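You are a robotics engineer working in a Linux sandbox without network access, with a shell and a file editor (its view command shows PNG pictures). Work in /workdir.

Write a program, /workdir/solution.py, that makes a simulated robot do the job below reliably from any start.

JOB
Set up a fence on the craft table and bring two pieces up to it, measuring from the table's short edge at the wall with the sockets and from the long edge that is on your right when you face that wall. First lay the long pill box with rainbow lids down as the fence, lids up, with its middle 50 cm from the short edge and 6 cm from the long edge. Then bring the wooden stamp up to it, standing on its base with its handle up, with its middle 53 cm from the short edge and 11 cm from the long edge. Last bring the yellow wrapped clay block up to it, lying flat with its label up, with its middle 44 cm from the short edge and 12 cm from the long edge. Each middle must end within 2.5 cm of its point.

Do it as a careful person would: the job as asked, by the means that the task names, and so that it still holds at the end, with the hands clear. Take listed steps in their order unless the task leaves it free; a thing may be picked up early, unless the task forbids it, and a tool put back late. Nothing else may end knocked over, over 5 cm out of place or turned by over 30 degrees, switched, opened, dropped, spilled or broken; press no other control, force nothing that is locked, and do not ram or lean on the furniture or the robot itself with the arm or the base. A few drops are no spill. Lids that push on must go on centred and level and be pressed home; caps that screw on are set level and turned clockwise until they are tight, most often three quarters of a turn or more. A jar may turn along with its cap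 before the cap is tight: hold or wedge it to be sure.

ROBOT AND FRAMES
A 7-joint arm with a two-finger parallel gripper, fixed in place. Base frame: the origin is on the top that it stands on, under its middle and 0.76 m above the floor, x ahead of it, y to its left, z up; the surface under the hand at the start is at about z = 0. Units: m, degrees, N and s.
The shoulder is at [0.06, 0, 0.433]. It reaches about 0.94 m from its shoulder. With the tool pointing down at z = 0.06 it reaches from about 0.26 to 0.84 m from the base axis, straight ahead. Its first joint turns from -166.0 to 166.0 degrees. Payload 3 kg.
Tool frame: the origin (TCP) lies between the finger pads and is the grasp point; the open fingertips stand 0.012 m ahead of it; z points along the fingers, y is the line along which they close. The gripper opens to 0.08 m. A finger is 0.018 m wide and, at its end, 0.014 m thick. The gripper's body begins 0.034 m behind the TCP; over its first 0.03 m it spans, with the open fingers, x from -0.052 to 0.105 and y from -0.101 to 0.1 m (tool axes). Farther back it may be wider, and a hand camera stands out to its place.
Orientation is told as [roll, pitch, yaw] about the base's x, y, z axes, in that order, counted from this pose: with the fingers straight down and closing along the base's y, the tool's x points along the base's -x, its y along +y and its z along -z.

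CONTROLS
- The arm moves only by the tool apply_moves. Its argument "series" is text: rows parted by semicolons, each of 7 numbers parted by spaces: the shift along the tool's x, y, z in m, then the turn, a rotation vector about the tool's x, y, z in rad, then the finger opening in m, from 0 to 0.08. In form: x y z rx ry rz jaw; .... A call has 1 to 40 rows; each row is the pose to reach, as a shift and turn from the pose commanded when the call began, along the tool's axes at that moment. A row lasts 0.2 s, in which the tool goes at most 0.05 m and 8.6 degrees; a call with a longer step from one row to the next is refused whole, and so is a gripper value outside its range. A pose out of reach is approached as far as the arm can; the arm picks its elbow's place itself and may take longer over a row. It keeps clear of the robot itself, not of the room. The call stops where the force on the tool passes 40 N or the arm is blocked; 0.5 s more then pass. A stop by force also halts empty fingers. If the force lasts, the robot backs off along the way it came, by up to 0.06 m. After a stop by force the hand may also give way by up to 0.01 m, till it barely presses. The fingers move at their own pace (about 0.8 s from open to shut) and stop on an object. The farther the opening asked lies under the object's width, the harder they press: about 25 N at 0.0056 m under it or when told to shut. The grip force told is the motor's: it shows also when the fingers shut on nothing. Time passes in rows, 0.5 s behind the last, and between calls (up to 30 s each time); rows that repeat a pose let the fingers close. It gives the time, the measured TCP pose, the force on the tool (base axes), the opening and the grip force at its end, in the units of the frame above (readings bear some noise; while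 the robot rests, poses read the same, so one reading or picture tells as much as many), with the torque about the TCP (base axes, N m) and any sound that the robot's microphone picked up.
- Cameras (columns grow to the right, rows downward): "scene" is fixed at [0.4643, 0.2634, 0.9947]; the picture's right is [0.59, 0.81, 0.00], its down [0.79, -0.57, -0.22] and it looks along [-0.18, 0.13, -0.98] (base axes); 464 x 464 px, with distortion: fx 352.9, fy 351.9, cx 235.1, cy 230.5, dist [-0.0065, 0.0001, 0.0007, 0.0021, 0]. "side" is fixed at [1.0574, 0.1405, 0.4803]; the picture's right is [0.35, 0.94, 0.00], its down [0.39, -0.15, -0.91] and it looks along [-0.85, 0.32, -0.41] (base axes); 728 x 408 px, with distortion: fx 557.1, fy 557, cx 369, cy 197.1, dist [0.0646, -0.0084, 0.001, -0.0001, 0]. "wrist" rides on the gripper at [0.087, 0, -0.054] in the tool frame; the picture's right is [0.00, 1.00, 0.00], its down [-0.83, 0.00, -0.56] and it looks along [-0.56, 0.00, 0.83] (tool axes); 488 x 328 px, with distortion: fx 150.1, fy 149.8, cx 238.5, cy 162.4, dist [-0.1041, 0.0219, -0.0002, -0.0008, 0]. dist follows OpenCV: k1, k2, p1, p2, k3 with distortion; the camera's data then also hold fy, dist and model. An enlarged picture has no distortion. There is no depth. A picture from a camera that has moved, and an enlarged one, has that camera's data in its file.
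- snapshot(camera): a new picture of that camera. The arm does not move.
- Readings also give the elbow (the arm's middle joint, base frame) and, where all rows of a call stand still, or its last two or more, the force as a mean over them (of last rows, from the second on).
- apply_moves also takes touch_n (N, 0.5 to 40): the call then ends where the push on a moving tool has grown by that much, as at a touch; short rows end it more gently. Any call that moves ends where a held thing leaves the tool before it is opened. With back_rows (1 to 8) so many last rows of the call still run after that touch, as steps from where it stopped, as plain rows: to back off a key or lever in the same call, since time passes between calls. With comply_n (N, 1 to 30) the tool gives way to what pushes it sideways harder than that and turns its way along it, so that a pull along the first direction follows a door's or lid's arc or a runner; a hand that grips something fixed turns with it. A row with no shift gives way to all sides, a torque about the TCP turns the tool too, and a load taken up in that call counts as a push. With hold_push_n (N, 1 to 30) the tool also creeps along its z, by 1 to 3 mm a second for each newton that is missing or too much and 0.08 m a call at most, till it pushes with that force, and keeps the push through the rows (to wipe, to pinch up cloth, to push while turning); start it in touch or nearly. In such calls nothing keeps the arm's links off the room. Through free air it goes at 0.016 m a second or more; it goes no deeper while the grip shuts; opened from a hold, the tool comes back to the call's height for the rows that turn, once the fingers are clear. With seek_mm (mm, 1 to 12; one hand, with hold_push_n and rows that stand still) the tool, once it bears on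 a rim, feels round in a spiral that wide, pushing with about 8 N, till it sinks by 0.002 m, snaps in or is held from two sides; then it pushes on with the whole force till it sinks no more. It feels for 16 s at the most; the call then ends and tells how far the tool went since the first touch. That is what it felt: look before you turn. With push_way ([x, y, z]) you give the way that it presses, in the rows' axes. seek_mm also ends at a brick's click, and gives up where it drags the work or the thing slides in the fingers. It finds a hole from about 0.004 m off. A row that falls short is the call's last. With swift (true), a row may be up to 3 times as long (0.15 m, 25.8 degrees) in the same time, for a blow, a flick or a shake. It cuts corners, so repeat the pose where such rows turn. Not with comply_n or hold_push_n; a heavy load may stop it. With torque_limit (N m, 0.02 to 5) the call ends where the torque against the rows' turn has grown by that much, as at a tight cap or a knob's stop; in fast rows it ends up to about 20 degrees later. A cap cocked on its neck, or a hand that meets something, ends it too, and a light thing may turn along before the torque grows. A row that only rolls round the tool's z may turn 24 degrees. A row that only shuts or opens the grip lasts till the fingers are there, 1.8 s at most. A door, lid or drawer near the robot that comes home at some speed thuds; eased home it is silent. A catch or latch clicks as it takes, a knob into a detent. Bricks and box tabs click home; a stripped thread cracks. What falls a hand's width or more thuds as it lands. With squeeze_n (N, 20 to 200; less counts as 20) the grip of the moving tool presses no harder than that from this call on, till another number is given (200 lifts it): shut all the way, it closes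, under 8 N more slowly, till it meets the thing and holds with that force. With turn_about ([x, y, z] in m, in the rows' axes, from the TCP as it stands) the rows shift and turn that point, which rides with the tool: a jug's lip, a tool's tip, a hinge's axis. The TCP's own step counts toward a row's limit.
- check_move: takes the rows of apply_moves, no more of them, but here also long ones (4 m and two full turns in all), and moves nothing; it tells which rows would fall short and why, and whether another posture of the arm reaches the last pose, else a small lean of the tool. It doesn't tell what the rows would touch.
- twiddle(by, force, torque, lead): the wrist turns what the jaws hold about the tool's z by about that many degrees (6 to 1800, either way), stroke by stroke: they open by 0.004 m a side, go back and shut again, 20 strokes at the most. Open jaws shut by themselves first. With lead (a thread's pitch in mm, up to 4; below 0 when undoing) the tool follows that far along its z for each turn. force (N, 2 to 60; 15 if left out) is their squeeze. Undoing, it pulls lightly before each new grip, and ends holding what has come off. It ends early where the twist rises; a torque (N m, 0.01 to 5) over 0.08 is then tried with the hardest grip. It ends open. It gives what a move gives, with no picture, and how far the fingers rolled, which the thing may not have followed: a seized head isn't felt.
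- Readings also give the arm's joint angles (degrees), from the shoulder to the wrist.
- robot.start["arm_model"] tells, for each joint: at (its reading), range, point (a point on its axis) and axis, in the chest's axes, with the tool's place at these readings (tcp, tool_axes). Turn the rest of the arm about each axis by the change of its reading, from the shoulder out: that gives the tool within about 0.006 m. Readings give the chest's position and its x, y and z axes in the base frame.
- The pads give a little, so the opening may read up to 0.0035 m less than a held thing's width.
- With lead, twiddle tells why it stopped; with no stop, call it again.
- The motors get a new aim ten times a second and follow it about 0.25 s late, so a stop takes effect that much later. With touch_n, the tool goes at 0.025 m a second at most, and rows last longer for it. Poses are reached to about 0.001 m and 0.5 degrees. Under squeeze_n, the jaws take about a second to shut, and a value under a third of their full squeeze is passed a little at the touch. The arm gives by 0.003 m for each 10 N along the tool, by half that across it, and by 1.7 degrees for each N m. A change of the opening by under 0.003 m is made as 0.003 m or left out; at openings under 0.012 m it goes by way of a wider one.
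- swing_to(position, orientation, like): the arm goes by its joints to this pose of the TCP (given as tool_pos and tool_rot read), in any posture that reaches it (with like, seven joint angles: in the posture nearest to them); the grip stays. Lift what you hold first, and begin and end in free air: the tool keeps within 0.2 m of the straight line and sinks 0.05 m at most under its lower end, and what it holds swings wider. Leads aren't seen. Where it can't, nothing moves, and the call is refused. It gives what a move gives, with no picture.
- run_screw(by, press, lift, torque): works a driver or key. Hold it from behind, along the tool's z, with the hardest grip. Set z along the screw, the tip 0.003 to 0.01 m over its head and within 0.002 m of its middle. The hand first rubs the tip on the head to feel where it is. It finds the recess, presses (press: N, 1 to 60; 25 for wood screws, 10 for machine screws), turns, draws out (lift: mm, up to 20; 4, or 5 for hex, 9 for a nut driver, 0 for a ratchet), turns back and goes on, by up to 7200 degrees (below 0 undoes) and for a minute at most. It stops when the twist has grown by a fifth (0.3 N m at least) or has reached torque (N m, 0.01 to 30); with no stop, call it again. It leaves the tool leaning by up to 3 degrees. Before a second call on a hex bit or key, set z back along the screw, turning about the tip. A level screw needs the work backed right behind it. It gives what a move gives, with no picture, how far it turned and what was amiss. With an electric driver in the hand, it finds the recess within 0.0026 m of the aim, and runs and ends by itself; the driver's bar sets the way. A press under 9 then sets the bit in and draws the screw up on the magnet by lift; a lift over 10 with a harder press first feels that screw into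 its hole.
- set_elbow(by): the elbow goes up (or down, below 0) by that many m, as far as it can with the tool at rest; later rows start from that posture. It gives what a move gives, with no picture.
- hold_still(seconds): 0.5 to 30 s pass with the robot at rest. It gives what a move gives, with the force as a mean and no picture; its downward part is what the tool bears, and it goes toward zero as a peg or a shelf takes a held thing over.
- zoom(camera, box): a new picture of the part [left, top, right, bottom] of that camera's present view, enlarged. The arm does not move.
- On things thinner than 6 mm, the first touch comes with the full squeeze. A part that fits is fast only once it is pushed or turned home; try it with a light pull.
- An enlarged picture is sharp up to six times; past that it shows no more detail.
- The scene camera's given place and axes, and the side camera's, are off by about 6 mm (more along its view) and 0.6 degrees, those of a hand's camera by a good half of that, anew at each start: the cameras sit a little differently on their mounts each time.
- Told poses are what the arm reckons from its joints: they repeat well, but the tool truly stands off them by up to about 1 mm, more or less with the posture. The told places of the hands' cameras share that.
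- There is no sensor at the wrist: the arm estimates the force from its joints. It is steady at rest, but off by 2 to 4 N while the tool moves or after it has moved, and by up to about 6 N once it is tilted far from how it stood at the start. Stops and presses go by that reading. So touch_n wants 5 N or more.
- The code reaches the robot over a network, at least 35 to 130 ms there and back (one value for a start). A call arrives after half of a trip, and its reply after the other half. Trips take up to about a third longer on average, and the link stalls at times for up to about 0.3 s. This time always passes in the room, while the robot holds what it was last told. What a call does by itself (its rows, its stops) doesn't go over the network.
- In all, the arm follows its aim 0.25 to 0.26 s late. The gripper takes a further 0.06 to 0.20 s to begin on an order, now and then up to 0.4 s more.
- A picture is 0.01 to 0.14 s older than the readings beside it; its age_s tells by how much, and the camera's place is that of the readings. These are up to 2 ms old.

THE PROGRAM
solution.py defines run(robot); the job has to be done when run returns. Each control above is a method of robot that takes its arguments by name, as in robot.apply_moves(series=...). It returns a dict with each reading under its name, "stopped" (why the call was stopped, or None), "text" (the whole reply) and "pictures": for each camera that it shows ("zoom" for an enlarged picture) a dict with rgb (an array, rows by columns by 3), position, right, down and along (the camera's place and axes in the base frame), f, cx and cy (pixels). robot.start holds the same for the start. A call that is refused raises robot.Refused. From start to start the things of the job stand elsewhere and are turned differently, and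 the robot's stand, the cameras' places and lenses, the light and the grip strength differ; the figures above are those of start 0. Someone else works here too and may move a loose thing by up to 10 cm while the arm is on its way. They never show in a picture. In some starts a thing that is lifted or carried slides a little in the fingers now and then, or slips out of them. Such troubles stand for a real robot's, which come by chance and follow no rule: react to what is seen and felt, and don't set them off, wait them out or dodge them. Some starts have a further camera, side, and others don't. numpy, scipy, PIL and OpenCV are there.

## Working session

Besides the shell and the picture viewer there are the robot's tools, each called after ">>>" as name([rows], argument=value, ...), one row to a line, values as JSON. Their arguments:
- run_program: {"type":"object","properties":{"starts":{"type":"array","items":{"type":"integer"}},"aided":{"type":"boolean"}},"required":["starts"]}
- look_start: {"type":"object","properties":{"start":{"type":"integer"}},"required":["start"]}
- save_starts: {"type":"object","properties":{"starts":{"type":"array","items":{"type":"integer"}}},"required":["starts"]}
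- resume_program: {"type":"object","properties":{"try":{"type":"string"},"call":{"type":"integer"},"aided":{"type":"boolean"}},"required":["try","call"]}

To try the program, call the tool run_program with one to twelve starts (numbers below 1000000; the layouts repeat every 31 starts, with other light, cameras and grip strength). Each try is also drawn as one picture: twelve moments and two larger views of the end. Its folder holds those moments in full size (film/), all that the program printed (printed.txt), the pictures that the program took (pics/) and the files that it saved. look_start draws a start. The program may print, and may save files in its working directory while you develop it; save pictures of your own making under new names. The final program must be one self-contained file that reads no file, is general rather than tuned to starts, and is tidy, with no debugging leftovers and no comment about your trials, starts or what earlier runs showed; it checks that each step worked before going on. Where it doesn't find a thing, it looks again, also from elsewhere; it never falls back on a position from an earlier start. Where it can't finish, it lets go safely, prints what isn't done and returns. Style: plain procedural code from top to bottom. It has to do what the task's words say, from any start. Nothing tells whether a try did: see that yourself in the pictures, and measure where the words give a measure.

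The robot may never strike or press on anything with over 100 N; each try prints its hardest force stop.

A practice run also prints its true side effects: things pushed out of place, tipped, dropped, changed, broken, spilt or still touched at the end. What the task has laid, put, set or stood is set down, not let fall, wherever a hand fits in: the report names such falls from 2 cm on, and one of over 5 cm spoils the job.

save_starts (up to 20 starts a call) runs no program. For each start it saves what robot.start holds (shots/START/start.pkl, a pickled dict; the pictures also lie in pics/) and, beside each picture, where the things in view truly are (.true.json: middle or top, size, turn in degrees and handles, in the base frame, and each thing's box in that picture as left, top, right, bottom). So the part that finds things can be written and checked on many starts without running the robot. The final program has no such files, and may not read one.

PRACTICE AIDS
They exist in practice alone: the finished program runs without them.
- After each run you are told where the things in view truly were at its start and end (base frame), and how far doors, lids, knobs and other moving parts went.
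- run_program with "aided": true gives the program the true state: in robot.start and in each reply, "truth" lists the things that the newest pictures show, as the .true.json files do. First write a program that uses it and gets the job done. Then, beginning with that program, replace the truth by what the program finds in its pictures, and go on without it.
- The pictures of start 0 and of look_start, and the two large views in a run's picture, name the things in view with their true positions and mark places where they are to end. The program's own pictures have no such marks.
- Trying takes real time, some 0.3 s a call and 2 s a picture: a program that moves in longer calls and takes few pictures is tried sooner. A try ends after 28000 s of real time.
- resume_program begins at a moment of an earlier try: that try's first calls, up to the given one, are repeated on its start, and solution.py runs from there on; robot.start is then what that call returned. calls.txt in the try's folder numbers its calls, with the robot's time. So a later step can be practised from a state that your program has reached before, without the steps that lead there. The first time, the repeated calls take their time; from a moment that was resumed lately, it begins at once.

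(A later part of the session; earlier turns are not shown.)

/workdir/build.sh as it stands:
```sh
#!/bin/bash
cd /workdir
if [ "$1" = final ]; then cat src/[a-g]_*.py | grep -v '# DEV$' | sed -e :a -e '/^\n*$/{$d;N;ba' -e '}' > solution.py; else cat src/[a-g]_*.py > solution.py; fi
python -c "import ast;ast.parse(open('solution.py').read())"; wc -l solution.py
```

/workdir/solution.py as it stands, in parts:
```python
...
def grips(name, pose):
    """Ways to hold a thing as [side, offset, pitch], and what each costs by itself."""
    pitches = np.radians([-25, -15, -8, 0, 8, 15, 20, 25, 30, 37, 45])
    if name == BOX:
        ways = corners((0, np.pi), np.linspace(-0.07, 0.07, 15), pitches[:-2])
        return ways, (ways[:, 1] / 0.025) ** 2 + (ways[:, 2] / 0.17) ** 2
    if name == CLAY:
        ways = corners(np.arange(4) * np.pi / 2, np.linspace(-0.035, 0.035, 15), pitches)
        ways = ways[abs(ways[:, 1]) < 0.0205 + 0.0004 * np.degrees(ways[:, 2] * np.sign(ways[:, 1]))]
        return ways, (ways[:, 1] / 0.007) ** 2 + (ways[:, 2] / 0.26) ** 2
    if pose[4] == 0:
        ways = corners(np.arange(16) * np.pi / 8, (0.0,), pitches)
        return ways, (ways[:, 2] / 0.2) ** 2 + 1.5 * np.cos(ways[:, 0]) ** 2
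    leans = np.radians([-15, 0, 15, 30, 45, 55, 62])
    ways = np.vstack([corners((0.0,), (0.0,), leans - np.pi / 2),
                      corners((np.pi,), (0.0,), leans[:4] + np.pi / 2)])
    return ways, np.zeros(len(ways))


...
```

```bash
cd /workdir && sed -n 900,1506p solution.py
```

```text
def way_up(pose):
    """From a grip's pose straight up off the thing, then back to a pose to look from."""
    above = raised(pose, 0.04)
    back = -tool_axes(pose)[..., 2] @ np.eye(3, 5)
    return np.array([above, within_reach(above + 0.03 * back, 0.004),
                     within_reach(above + 0.07 * back, 0.012)])


def surface_points(name):
    return np.vstack([box_points(middle, np.array(half) - 0.2 * radius, 0.016)
                      for middle, half, radius in SHAPES[name]["solids"]])


def standing_cost(job, poses, opening, others):
    """What it costs to bring the open hand down to these poses, or up from them."""
    _, halfway, top = way_up(poses)
    return gap_cost(np.min([clearance(job, stage, opening, others) - margin for stage, margin
                            in ((poses, 0.0), (halfway, 0.0), (top, 0.005))], axis=0))


def pick_options(job, name, pose):
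    """The grips in reach on a thing at that pose: ways, tool poses, openings and costs."""
    ways, costs = grips(name, pose)
    picks = tool_poses(name, ways, pose[None])
    costs = costs + reach_cost(picks) + reach_cost(raised(picks, 0.04))
    for failed in job["failed"]:
        costs += 15 * (np.linalg.norm((picks - failed) * [1, 1, 1, 0.04, 0.04], axis=1) < 0.014)
    usable = np.isfinite(costs)
    by_opening = np.array([standing_cost(job, picks[usable], opening, {**job["things"], name: pose})
                           for opening in PICK_OPENINGS[name]])
    return (ways[usable], picks[usable], np.take(PICK_OPENINGS[name], by_opening.argmin(axis=0)),
            costs[usable] + by_opening.min(axis=0))


def ranked_transfers(job, name, places, place_costs):
    """The cheapest ways to take a thing to one of the places, each with another grip."""
    others, surface = other_things(job, name), surface_points(name)
    ways, picks, openings, costs = pick_options(job, name, job["things"][name])
    puts = tool_poses(name, ways[:, None], places[None])
    surfaces = np.array([placed(surface, place) for place in places])
    place_costs = place_costs + gap_cost(free_space(job, surfaces, others).min(axis=1))
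    bounds = (costs[:, None] + place_costs + reach_cost(puts)
              + 0.5 * abs(puts[..., 3] - picks[:, None, 3])
              + np.where(abs(puts[..., 4]) > 1.1, np.inf, 0.0))
    order = np.argsort(bounds, axis=None)
    order = order[np.isfinite(bounds.ravel()[order])][:4500]
    best = {}
    for batch in np.array_split(order, max(len(order) // 150, 1)):
        found = sorted(plan["cost"] for plan in best.values())
        if not len(batch) or (len(found) >= 8 and bounds.flat[batch[0]] > found[0] + 3):
            break
        rows, columns = np.unravel_index(batch, bounds.shape)
        totals = bounds[rows, columns] + standing_cost(job, puts[rows, columns],
                                                       RELEASE_OPENINGS[name], others)
        for row, column, total in zip(rows, columns, totals):
            if row not in best or total < best[row]["cost"]:
                best[row] = {"name": name, "cost": total, "grip": ways[row], "pick": picks[row],
                             "put": puts[row, column], "place": places[column],
                             "opening": openings[row]}
    return sorted((plan for plan in best.values() if plan["cost"] < HOPELESS),
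                  key=lambda plan: plan["cost"])[:40]


def carrying_cost(job, plan, load, route):
    """What a route costs for tight gaps, and for bad places to land if the thing slipped out."""
    name, others = plan["name"], other_things(job, plan["name"])
    poses = np.vstack([route[0], subdivided(route, 0.015, 0.12)])
    if reach_to_spare(poses).min() < 0.0003:
        return np.inf
    lift = route[0, 2] - plan["pick"][2]
    landed = load @ tool_axes(poses).transpose(0, 2, 1) + raised(poses, -lift)[:, None, :3]
    from_edge = on_table(job["table"], landed.mean(axis=1))[1]
    ends = [raised(plan[end], height) for end in ("pick", "put")
            for height in np.arange(0.04, lift, 0.02)]
    gaps = clearance(job, np.vstack([poses, *ends]), SHAPES[name]["width"], others, load)
    return (gap_cost(gaps.min() - 0.002)
            + 0.4 * np.sum(free_space(job, landed, others).min(axis=1) < 0)
            + 400 * np.maximum(min(0.07, from_edge[0], from_edge[-1]) - from_edge, 0).max()
            + 60 * np.maximum(0.06 - from_edge, 0).mean())


def carrying_way(job, plan):
    """The lowest, shortest clear way for the held thing, as waypoints; None if there is none."""
    name, pick, put = plan["name"], plan["pick"], plan["put"]
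    load = (placed(surface_points(name), job["things"][name]) - pick[:3]) @ tool_axes(pick)
    chance = np.random.default_rng(0)
    routes = [np.array([pick, put])]
    for count in [1] * 60 + [2] * 60:
        vias = pick + np.sort(chance.uniform(0, 1, (count, 1)), axis=0) * (put - pick)
        vias[:, :2] += chance.normal(0, 0.07, (count, 2))
        turning = np.sort(chance.uniform(-0.3, 1.3, count).clip(0, 1))
        vias[:, 3] = pick[3] + turning * (put[3] - pick[3])
        routes.append(np.vstack([pick, within_reach(vias, 0.01), put]))
    options = [(150 * lift + 8 * np.linalg.norm(np.diff(route[:, :2], axis=0), axis=1).sum()
                + 0.3 * len(route), raised(route, lift)) for route in routes for lift in LIFTS]
    best_cost, best_route = 75.0, None
    for cost, route in sorted(options, key=lambda option: option[0]):
        if cost >= best_cost:
            break
        cost += carrying_cost(job, plan, load, route)
        if cost < best_cost:
            best_cost, best_route = cost, route
    return best_route


def free_ways(job, goal):
    """The clear ways for the empty hand to a pose in free air, the most direct one first."""
    start = present_pose(job)
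    goal = np.r_[goal[:3], unwound(goal[3], goal), goal[4]]
    ways = [[goal]]
    for height in (0.0, 0.17, 0.26):
        ends = [within_reach(np.r_[pose[:2], max(pose[2], height), pose[3:]])
                for pose in (start, goal)]
        inward = [np.r_[SHOULDER[:2] + 0.55 * heading(bearing_of(pose)), pose[2:]] for pose in ends]
        ways += [[*ends, goal], [ends[0], *inward, ends[1], goal], [*inward, goal]]
    clear = []
    for way in ways:
        poses = np.vstack([start, subdivided([start, *way], 0.02, 0.15)])
        gaps = clearance(job, poses, job["opening"], job["things"])
        wanted = np.minimum(0.025, np.minimum(gaps[0] + 0.003 * np.arange(-1, len(gaps) - 1),
                                              gaps[-1] + 0.003 * np.arange(len(gaps) - 2, -2, -1)))
        if gaps[-1] > 0.003 and (gaps > wanted).all():
            clear.append(way)
    return clear


def arm_can_do(robot, job, plan):
    """Whether the arm can get to the grip by a clear way and follow the plan from there."""
    down, up = way_up(plan["pick"])[::-1], way_up(plan["put"])
    there = next((way for way in free_ways(job, down[0])[:4] if arm_can_follow(
        robot, job, [*way, *down[1:], plan["pick"]], plan["opening"])), None)
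    return there is not None and arm_can_follow(
        robot, job, [*there, *down[1:], plan["pick"], *plan["route"], plan["put"], *up],
        RELEASE_OPENINGS[plan["name"]])


def best_workable(robot, job, plans):
    """The cheapest of the plans that can be done, with its route; a high route costs more."""
    while plans:
        plan, *plans = sorted(plans, key=lambda plan: plan["cost"])
        if "route" in plan:
            if arm_can_do(robot, job, plan):
                return plan
            continue
        route = carrying_way(job, plan)
        if route is not None:
            high = max(route[0, 2] - plan["pick"][2] - 0.04, 0.0)
            plans.insert(0, dict(plan, route=route, cost=plan["cost"] + 250 * high))
    return None


def plan_step(robot, job, name):
    """The next transfer for a thing: to its goal, or first to a spare place.

    Where a thing that comes later in the job is in the way, that one is put aside first.
    """
    goals = goal_places(job, name)
    direct = [dict(plan, final=True) for plan in ranked_transfers(job, name, *goals)]
    plan = best_workable(robot, job, [plan for plan in direct if plan["cost"] <= 20])
    if plan is not None:
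        return plan
    choices = [plan for plan in direct if plan["cost"] > 20]
    blocked = not direct or carrying_way(job, direct[0]) is None
    for moved in list(GOALS)[list(GOALS).index(name):]:
        spares = spare_places(job, moved)
        afterwards = dict(job, things={**job["things"], moved: spares[0][0]})
        later = ranked_transfers(afterwards, name, *goals) if job["detours"][moved] < 3 else []
        if later and (moved == name or blocked or later[0]["cost"] < direct[0]["cost"] - 10):
            apart = np.linalg.norm(job["things"][moved][:2] - job["things"][name][:2])
            extra = later[0]["cost"] + 8 + 20 * apart + 50 * is_in_place(job, moved)
            choices += [dict(plan, cost=plan["cost"] + extra)
                        for plan in ranked_transfers(job, moved, *spares)]
    return best_workable(robot, job, choices)


def press_options(job, name):
    """Poses in which the shut fingertips press on a thing's flat top, and what each costs."""
    pose = job["things"][name]
    middle, half, _ = SHAPES[name]["solids"][0]
    inner = box_points(middle, np.array(half) - 0.007, 0.01)
    spots = placed(inner, pose)
    on_top = spots[:, 2] > spots[:, 2].max() - 1e-4
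    leans = corners(np.radians(np.arange(-90, 200, 15)),
                    np.radians([-35, -30, -15, 0, 15, 30, 40, 50]), (0.0,))
    presses = np.array([[x, y, z + 0.007 + tip_depth(pitch), bearing_of(pose) + turn, pitch]
                        for x, y, z in spots[on_top] for turn, pitch, _ in leans])
    off_middle = np.repeat(np.sum(((inner[on_top] - middle) / half) ** 2, axis=1), len(leans))
    costs = reach_cost(raised(presses, -0.002)) + (presses[:, 4] / 0.4) ** 2 + 7 * off_middle
    usable = np.isfinite(costs)
    return presses[usable], costs[usable] + standing_cost(job, presses[usable], 0.0,
                                                          other_things(job, name))


def shift_options(job, name):
    """Shifts over the table that make a thing easier to grip, and what each costs."""
    pose, others = job["things"][name], other_things(job, name)
    length, way, _ = corners((0.05, 0.07, 0.09), np.radians(np.arange(0, 360, 15)), (0.0,)).T
    shifts = np.c_[length[:, None] * heading(job["table"][2] + way), np.zeros((len(way), 3))]
    surface = placed(surface_points(name), pose)
    gaps = np.array([free_space(job, surface + part * shifts[:, None, :3], others).min(axis=1)
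                     for part in np.linspace(0.2, 1.0, 5)])
    ends = pose + shifts
    costs = (gap_cost(gaps.min(axis=0)) + 150 * np.maximum(0.09 - gaps[-1], 0) + 20 * length
             + 200 * np.maximum(np.linalg.norm(ends[:, :2] - SHOULDER[:2], axis=1) - 0.74, 0)
             + 900 * np.maximum(0.07 - on_table(job["table"], ends)[1], 0))
    order = [index for index in np.argsort(costs)[:24] if costs[index] < 70]
    now, *then = [pick_options(job, name, place)[3].min(initial=HOPELESS)
                  for place in (pose, *ends[order])]
    options = [(shifts[index], costs[index] + min(cost, 40.0)) for index, cost in zip(order, then)
               if cost < now - 12 or now == HOPELESS]
    return sorted(options, key=lambda option: option[1])


def plan_drag(robot, job, name):
    """Where the shut fingertips start and end that slide a thing into the open; or None."""
    pose, others = job["things"][name], other_things(job, name)
    if name == STAMP and pose[4] == 0:
        return None
    presses, press_costs = press_options(job, name)
    options = []
    for shift, shift_cost in shift_options(job, name)[:8]:
        way = shift[:2] / np.linalg.norm(shift)
        offsets = presses[:, :2] - pose[:2]
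        slewing = (offsets @ [-way[1], way[0]]) ** 2 + np.minimum(offsets @ way, 0.0) ** 2
        costs = press_costs + slewing / 0.015 ** 2
        for index in np.argsort(costs)[:20]:
            poses = presses[index] + np.linspace(0.2, 1.0, 5)[:, None] * shift
            cost = (costs[index] + shift_cost + reach_cost(poses).max()
                    + standing_cost(job, poses, 0.0, others).max())
            options.append((cost, presses[index], poses[-1]))
    for cost, start, end in sorted(options, key=lambda option: option[0])[:30]:
        down = way_up(start)[::-1]
        if cost < 130 and any(arm_can_follow(robot, job, [*way, *down[1:], start, end], 0.0)
                              for way in free_ways(job, down[0])[:4]):
            return start, end
    return None


# ---------------------------------------------------------------- looking

WIDE_VIEW, NEAR_VIEW = [0, 0, 488, 280], [80, 0, 408, 220]


def pose_change(name, pose, other):
    """How far the thing's ends lie apart in the two poses."""
    period = SHAPES[name]["turn_period"] if pose[4] == 0 else 2 * np.pi
    length = 0.07 if name == BOX else 0.03
    return (np.linalg.norm(pose[:3] - other[:3]) + 0.05 * abs(pose[4] - other[4])
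            + length * abs(wrapped(pose[3] - other[3], period)))


def has_gone(view, name, pose):
    """Whether the view shows bare table where the thing should be."""
    total, in_sight, area = agreement(view, name, pose)
    outline = silhouette(view, pose, SHAPES[name]["solids"]) & view["open"]
    return in_sight > max(0.4 * area, 60) and total < 0 and view["teal"][outline].mean() > 0.4


def note_sightings(job, view):
    """Keep for each thing the sharpest sighting that still holds."""
    for name in SHAPES:
        pose, sighting = job["things"].get(name), view["sightings"].get(name)
        if pose is not None and sighting is not None:
            stale = agreement(view, name, pose)[0] < 0.4 * sighting["pixels"]
        else:
            stale = pose is not None and has_gone(view, name, pose)
        if stale:
            print("The %s is no longer where it was." % name)
            del job["things"][name]
        if sighting is not None:
            sharpness = sighting["pixels"] * sighting["in_sight"] ** 4
            if name not in job["things"] or sharpness > 0.7 * job["sharpness"][name]:
                job["things"][name], job["sharpness"][name] = sighting["pose"], sharpness


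def look(robot, job):
    """Take a view from here and bring the things and the map up to date."""
    view = take_view(robot, job, NEAR_VIEW)
    read_view(view, job["table"], job["recent"])
    job["recent"] = [*job["recent"][-3:], view]
    note_sightings(job, view)
    add_to_map(job, view)
    job["clutter"] = clutter_distances(job)


def look_afresh(robot, job, name):
    """Look after the hand has been at a thing, when older views of it no longer count."""
    job["sharpness"][name], job["recent"] = 0.0, []
    look(robot, job)


def follow(robot, job, way):
    """Take the empty hand along a way in free air; back off if it meets anything."""
    start = present_pose(job)
    if move(robot, job, way):
        return True
    if job["reading"]["stopped"]:
        poses = np.vstack([start, subdivided([start, *way], 0.02, 0.15)])
        reached = np.linalg.norm((poses - present_pose(job)) * [1, 1, 1, 0.1, 0.1], axis=1).argmin()
        move(robot, job, poses[max(reached - 4, 0):max(reached, 1)][::-1], 0.02)
        job["bumps"] += 1
        if job["bumps"] > 1:
            raise Trouble("the arm keeps meeting something that it does not see")
    return False


def travel(robot, job, goal):
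    """Take the empty hand to a pose by a clear way; tell whether it got there."""
    way = next((way for way in free_ways(job, goal)
                if arm_can_follow(robot, job, way, job["opening"])), None)
    return way is not None and follow(robot, job, way)


def viewpoint(place, height, yaw, pitch):
    pose = np.r_[place, height, yaw, pitch]
    pose[3] = unwound(yaw, pose)
    return within_reach(pose, 0.04)


def untwist(robot, job):
    """If the upper arm has wound itself round, unwind it where that hardly moves the hand."""
    bearing = job["table"][2] + 0.15
    home = viewpoint(SHOULDER[:2] + 0.46 * heading(bearing), 0.28, bearing + 0.8, 0.0)
    if abs(job["reading"]["joint angles"][2]) > 70 and travel(robot, job, home):
        try:
            job["reading"] = robot.swing_to(
                position=job["reading"]["tool_pos"], orientation=job["reading"]["tool_rot"],
                like=[float(np.degrees(bearing)), 0.0, 0.0, 144.0, 0.0, 36.0, -45.0])
        except robot.Refused:
            print("The arm stays in its present posture.")


def survey_poses(table):
    """Poses from which the hand camera sees all of the table within reach, from many sides."""
    base = on_table(table, SHOULDER)[0]
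    far = max(0.42, base - 0.7)
    spots = ((base - 0.44, 0.12, 0.3, 0.0, -0.1), (far, 0.12, 0.32, 0.0, -0.42),
             (far, 0.16, 0.32, -1.0, -0.2), (far, 0.1, 0.3, 0.9, -0.2),
             (far, 0.14, 0.3, 2.9, 0.0), (base - 0.52, 0.32, 0.28, 3.45, 0.0),
             (base - 0.3, 0.42, 0.3, 3.6, 0.0), (base - 0.32, 0.24, 0.28, 1.8, 0.0),
             (base - 0.46, 0.1, 0.28, 1.87, 0.0))
    return [viewpoint(table_point(table, from_short, from_long), height, table[2] + yaw, pitch)
            for from_short, from_long, height, yaw, pitch in spots]


def views_from(robot, job, poses, box):
    """Views from those of the poses, all high over the table, that the arm can get to."""
    return [take_view(robot, job, box) for pose in poses
            if arm_can_follow(robot, job, [pose], job["opening"]) and follow(robot, job, [pose])]


def find_table(robot, job):
    """Look round for the table's corner, survey the table and return the views."""
    scene = scene_view(robot)
    bearing = bearing_of(present_pose(job))
    ahead = SHOULDER[:2] + 0.48 * heading(bearing)
    first = []
    for turn in (0.0, -0.9, 0.9, -1.5, 1.6):
        first += views_from(robot, job, [viewpoint(ahead, 0.36, bearing + turn, -0.3)], WIDE_VIEW)
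        guess = rough_table([scene, *first])
        if guess is None:
            continue
        views = views_from(robot, job, survey_poses(guess)[:2], NEAR_VIEW)
        table = rough_table(views) if views else None
        if table is None or abs(wrapped(table[2] - guess[2])) > 0.15:
            continue
        views += views_from(robot, job, survey_poses(table)[2:], NEAR_VIEW)
        fit = fine_table(first + views, table)
        if fit is not None:
            job["table"], job["mounting"] = fit
            return [with_mounting(view, job["mounting"]) for view in views]
    raise Trouble("the table's edges were not found")


def survey(robot, job):
    views = find_table(robot, job)
    for number, view in enumerate(views):
        read_view(view, job["table"], views[:number])
    for name in SHAPES:
        poses = [view["sightings"][name]["pose"] for view in views if name in view["sightings"]]
        if poses:
            job["things"][name] = max(poses, key=lambda pose: support(views, name, pose))
            job["sharpness"][name] = max(agreement(view, name, job["things"][name])[0]
                                         for view in views)
    for view in views:
        add_to_map(job, view)
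    job["clutter"] = clutter_distances(job)


def poses_round(job, place, height):
    """Poses that look down on a place from several sides, keeping out from under the shelf."""
    from_short, from_long = on_table(job["table"], place)
    place = table_point(job["table"], max(from_short, 0.31), from_long)
    bearing = bearing_of(place)
    return [viewpoint(place - 0.02 * heading(bearing + turn), height, bearing + turn, pitch)
            for turn, pitch in ((-1.3, 0.0), (0.0, -0.25), (1.4, 0.0), (3.0, 0.2))]


def find_things(robot, job):
    """Look for any of the job's things that is missing: near by first, then all over."""
    for pose in poses_round(job, present_pose(job), 0.22) + survey_poses(job["table"]):
        if set(GOALS) <= set(job["things"]):
            return
        if travel(robot, job, pose):
            look(robot, job)
    for name in GOALS:
        if name not in job["things"]:
            raise Trouble("the %s was not found" % name)


# ---------------------------------------------------------------- handling

def shift_since(job, believed):
    """The most that any thing has shifted from the poses believed; endless if one is lost."""
    return max(pose_change(name, pose, job["things"][name]) if name in job["things"] else np.inf
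               for name, pose in believed.items())


def same_turn(name, pose, like):
    """The pose, turned by the thing's symmetry to lie nearest to another."""
    yaw = like[3] + wrapped(pose[3] - like[3], SHAPES[name]["turn_period"])
    return np.r_[pose[:3], yaw, pose[4]]


def is_still_there(robot, job, name, within):
    """Whether a picture from close by shows the thing where it is believed to be."""
    pose = job["things"][name]
    view = take_view(robot, job, WIDE_VIEW)
    view["evidence"] = colour_evidence(view, job["table"])
    sighting = refine(view, name, pose, table_freedoms(name))
    return sighting["fit"] > 0.3 and pose_change(name, pose, sighting["pose"]) < within


def is_holding(job, name):
    return abs(job["reading"]["width"] - SHAPES[name]["width"]) < 0.005


def feel_down(robot, job, waypoints, force, step):
    """Go down through the waypoints till the tool touches something; tell the height left."""
    for _ in range(4):
        before = present_pose(job)[2]
        ahead = [pose for pose in waypoints[:-1] if pose[2] < before] + [waypoints[-1]]
        move(robot, job, ahead, step, touch_n=force)
        left = present_pose(job)[2] - waypoints[-1][2]
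        if not job["reading"]["stopped"] or left < 0.008 or before - present_pose(job)[2] < 0.003:
            break
    return left


def let_go(robot, job, opening):
    """Open the fingers and take them straight up."""
    set_opening(robot, job, opening)
    up = way_up(present_pose(job))
    move(robot, job, up[:1], 0.012)
    move(robot, job, up[1:])


def drag(robot, job, name):
    """Slide a thing to where it can be gripped; tell whether that was tried."""
    stroke = plan_drag(robot, job, name) if job["drags"][name] < 3 else None
    if stroke is None:
        return False
    job["drags"][name] += 1
    start, end = stroke
    set_opening(robot, job, 0.0)
    if travel(robot, job, way_up(start)[-1]):
        left = feel_down(robot, job, way_up(start)[1::-1], 8, 0.005)
        if left < 0.005 and is_still_there(robot, job, name, 0.008):
            left = feel_down(robot, job, [raised(start, -0.005)], 6, 0.002)
            if job["reading"]["stopped"] and left < 0.009:
                press = raised(present_pose(job), -0.002)
                move(robot, job, [press, press + end - start], 0.005)
        let_go(robot, job, 0.0)
    set_opening(robot, job, FULL_OPENING)
    look_afresh(robot, job, name)
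    return True


def approach(robot, job, name):
    """Plan a transfer and go above its grip; plan anew while closer looks show something else."""
    looked_round = False
    for attempt in range(10):
        find_things(robot, job)
        untwist(robot, job)
        plan = plan_step(robot, job, name)
        if (plan is None or plan["cost"] > 20) and not looked_round:
            looked_round = True
            for pose in poses_round(job, job["things"][name], 0.2):
                if travel(robot, job, pose):
                    look(robot, job)
            continue
        if (plan is None or plan["cost"] > 35) and drag(robot, job, name):
            continue
        if plan is None:
            break
        believed = dict(job["things"])
        set_opening(robot, job, plan["opening"])
        if not travel(robot, job, way_up(plan["pick"])[-1]):
            job["failed"].append(plan["pick"])
            continue
        look(robot, job)
        if shift_since(job, believed) < 0.005 + 0.002 * attempt:
            pick = tool_poses(plan["name"], plan["grip"], same_turn(
                plan["name"], job["things"][plan["name"]], believed[plan["name"]]))
            pick[3] = plan["pick"][3] + wrapped(pick[3] - plan["pick"][3])
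            plan["route"][0] += pick - plan["pick"]
            return dict(plan, pick=pick)
    raise Trouble("no safe way was found to move the %s" % name)


def pick_up(robot, job, plan):
    """Go down round the thing, seeing on the way that it is still there, and grip it."""
    name = plan["name"]
    for waypoints, within in ((way_up(plan["pick"])[1::-1], 0.008), ([plan["pick"]], 0.012)):
        if feel_down(robot, job, waypoints, 8, 0.005) > 0.005:
            print("The hand met something on its way down to the %s." % name)
            return False
        if not is_still_there(robot, job, name, within):
            print("The %s is not under the fingers." % name)
            return False
    set_opening(robot, job, 0.0)
    return is_holding(job, name)


def carry(robot, job, plan):
    """Lift the thing a little and carry it over its place; tell whether it is still held."""
    name = plan["name"]
    arrived = move(robot, job, plan["route"][:1], 0.01) and is_holding(job, name)
    arrived = arrived and move(robot, job, plan["route"][1:], 0.02)
    return arrived and is_holding(job, name)


def set_down(robot, job, name, put):
    """Lower what is held till the table bears it."""
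    if feel_down(robot, job, [raised(put, 0.008)], 6, 0.005) < 0.003:
        feel_down(robot, job, [raised(put, -0.005)], 6, 0.002)
    if name == BOX and present_pose(job)[2] > put[2]:
        # A box that has slid down hangs on a pad by a lid's tab: unhook it before opening.
        set_opening(robot, job, job["reading"]["width"] + 0.004)
        move(robot, job, [raised(put, -0.001)], 0.002, touch_n=6)


def put_down_here(robot, job):
    """If the fingers still hold the thing, set it down right below them."""
    job["reading"] = robot.hold_still(seconds=0.8)
    if job["reading"]["width"] > 0.01:
        plan, here = job["held"], present_pose(job)
        set_down(robot, job, plan["name"], raised(here, plan["put"][2] - here[2]))


def transfer(robot, job, name):
    """One try at a step: take a thing, put it down where planned, and see how it lies."""
    plan = approach(robot, job, name)
    name = plan["name"]
    job["detours"][name] += not plan.get("final")
    if not pick_up(robot, job, plan):
        job["failed"].append(plan["pick"])
        let_go(robot, job, plan["opening"])
    else:
        job["held"] = plan
        del job["things"][name]
        if carry(robot, job, plan):
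            set_down(robot, job, name, plan["put"])
        else:
            print("The %s did not stay in the fingers all the way." % name)
            put_down_here(robot, job)
        job["held"] = None
        let_go(robot, job, RELEASE_OPENINGS[name])
    look_afresh(robot, job, name)
    find_things(robot, job)


def stand_back(robot, job):
    """Lift the hand well clear and take a last look at the fence."""
    for pose in poses_round(job, table_point(job["table"], *GOALS[STAMP]), 0.24)[1:]:
        if travel(robot, job, pose):
            return look(robot, job)


def run(robot):
    job = {"reading": robot.start, "opening": FULL_OPENING, "mounting": np.zeros(6),
           "table": None, "things": {}, "sharpness": {}, "held": None,
           "detours": dict.fromkeys(GOALS, 0), "drags": dict.fromkeys(GOALS, 0),
           "failed": [], "bumps": 0, "mapped": [], "recent": [],
           "free": np.zeros(MAP_SHAPE, bool), "hits": np.zeros(MAP_SHAPE, np.uint8)}
    try:
        survey(robot, job)
        for _ in range(16):
            if all(is_in_place(job, name) for name in GOALS):
                stand_back(robot, job)
                find_things(robot, job)
            undone = [name for name in GOALS if not is_in_place(job, name)]
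            if not undone:
                break
            transfer(robot, job, undone[0])
    except (Trouble, robot.Refused) as trouble:
        print("Stopped: %s." % trouble)
        if job["held"] is not None:
            put_down_here(robot, job)
            let_go(robot, job, RELEASE_OPENINGS[job["held"]["name"]])
    for name in GOALS:
        if is_in_place(job, name, TOLERANCE):
            print("The %s is %.1f cm from its point." % (name, 100 * miss_of(job, name)))
        else:
            print("Not done: the %s is not in its place." % name)
```

```bash
cd /workdir && grep -n "0.0205 + 0.0004" src/*.py && python - <<'E'
import glob
old="        ways = ways[abs(ways[:, 1]) < 0.0205 + 0.0004 * np.degrees(ways[:, 2] * np.sign(ways[:, 1]))]\n"
new="        lean_in = np.degrees(ways[:, 2] * np.sign(ways[:, 1]))\n        ways = ways[abs(ways[:, 1]) < 0.0205 + 0.0004 * lean_in]\n"
for f in glob.glob('src/[a-g]_*.py'):
    s=open(f).read()
    if old in s:
        open(f,'w').write(s.replace(old,new)); print('edited',f)
E
./build.sh final && python lint.py && python -c "import solution" && md5sum solution.py && cp solution.py final_v1.py
```

```text
src/e_plan.py:54:        ways = ways[abs(ways[:, 1]) < 0.0205 + 0.0004 * np.degrees(ways[:, 2] * np.sign(ways[:, 1]))]
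edited src/e_plan.py
1507 solution.py
unused ['run']
used before def []
undefined set()
long []
6e9e8a6d3fa44ed0142dee4677f5d412  solution.py
```

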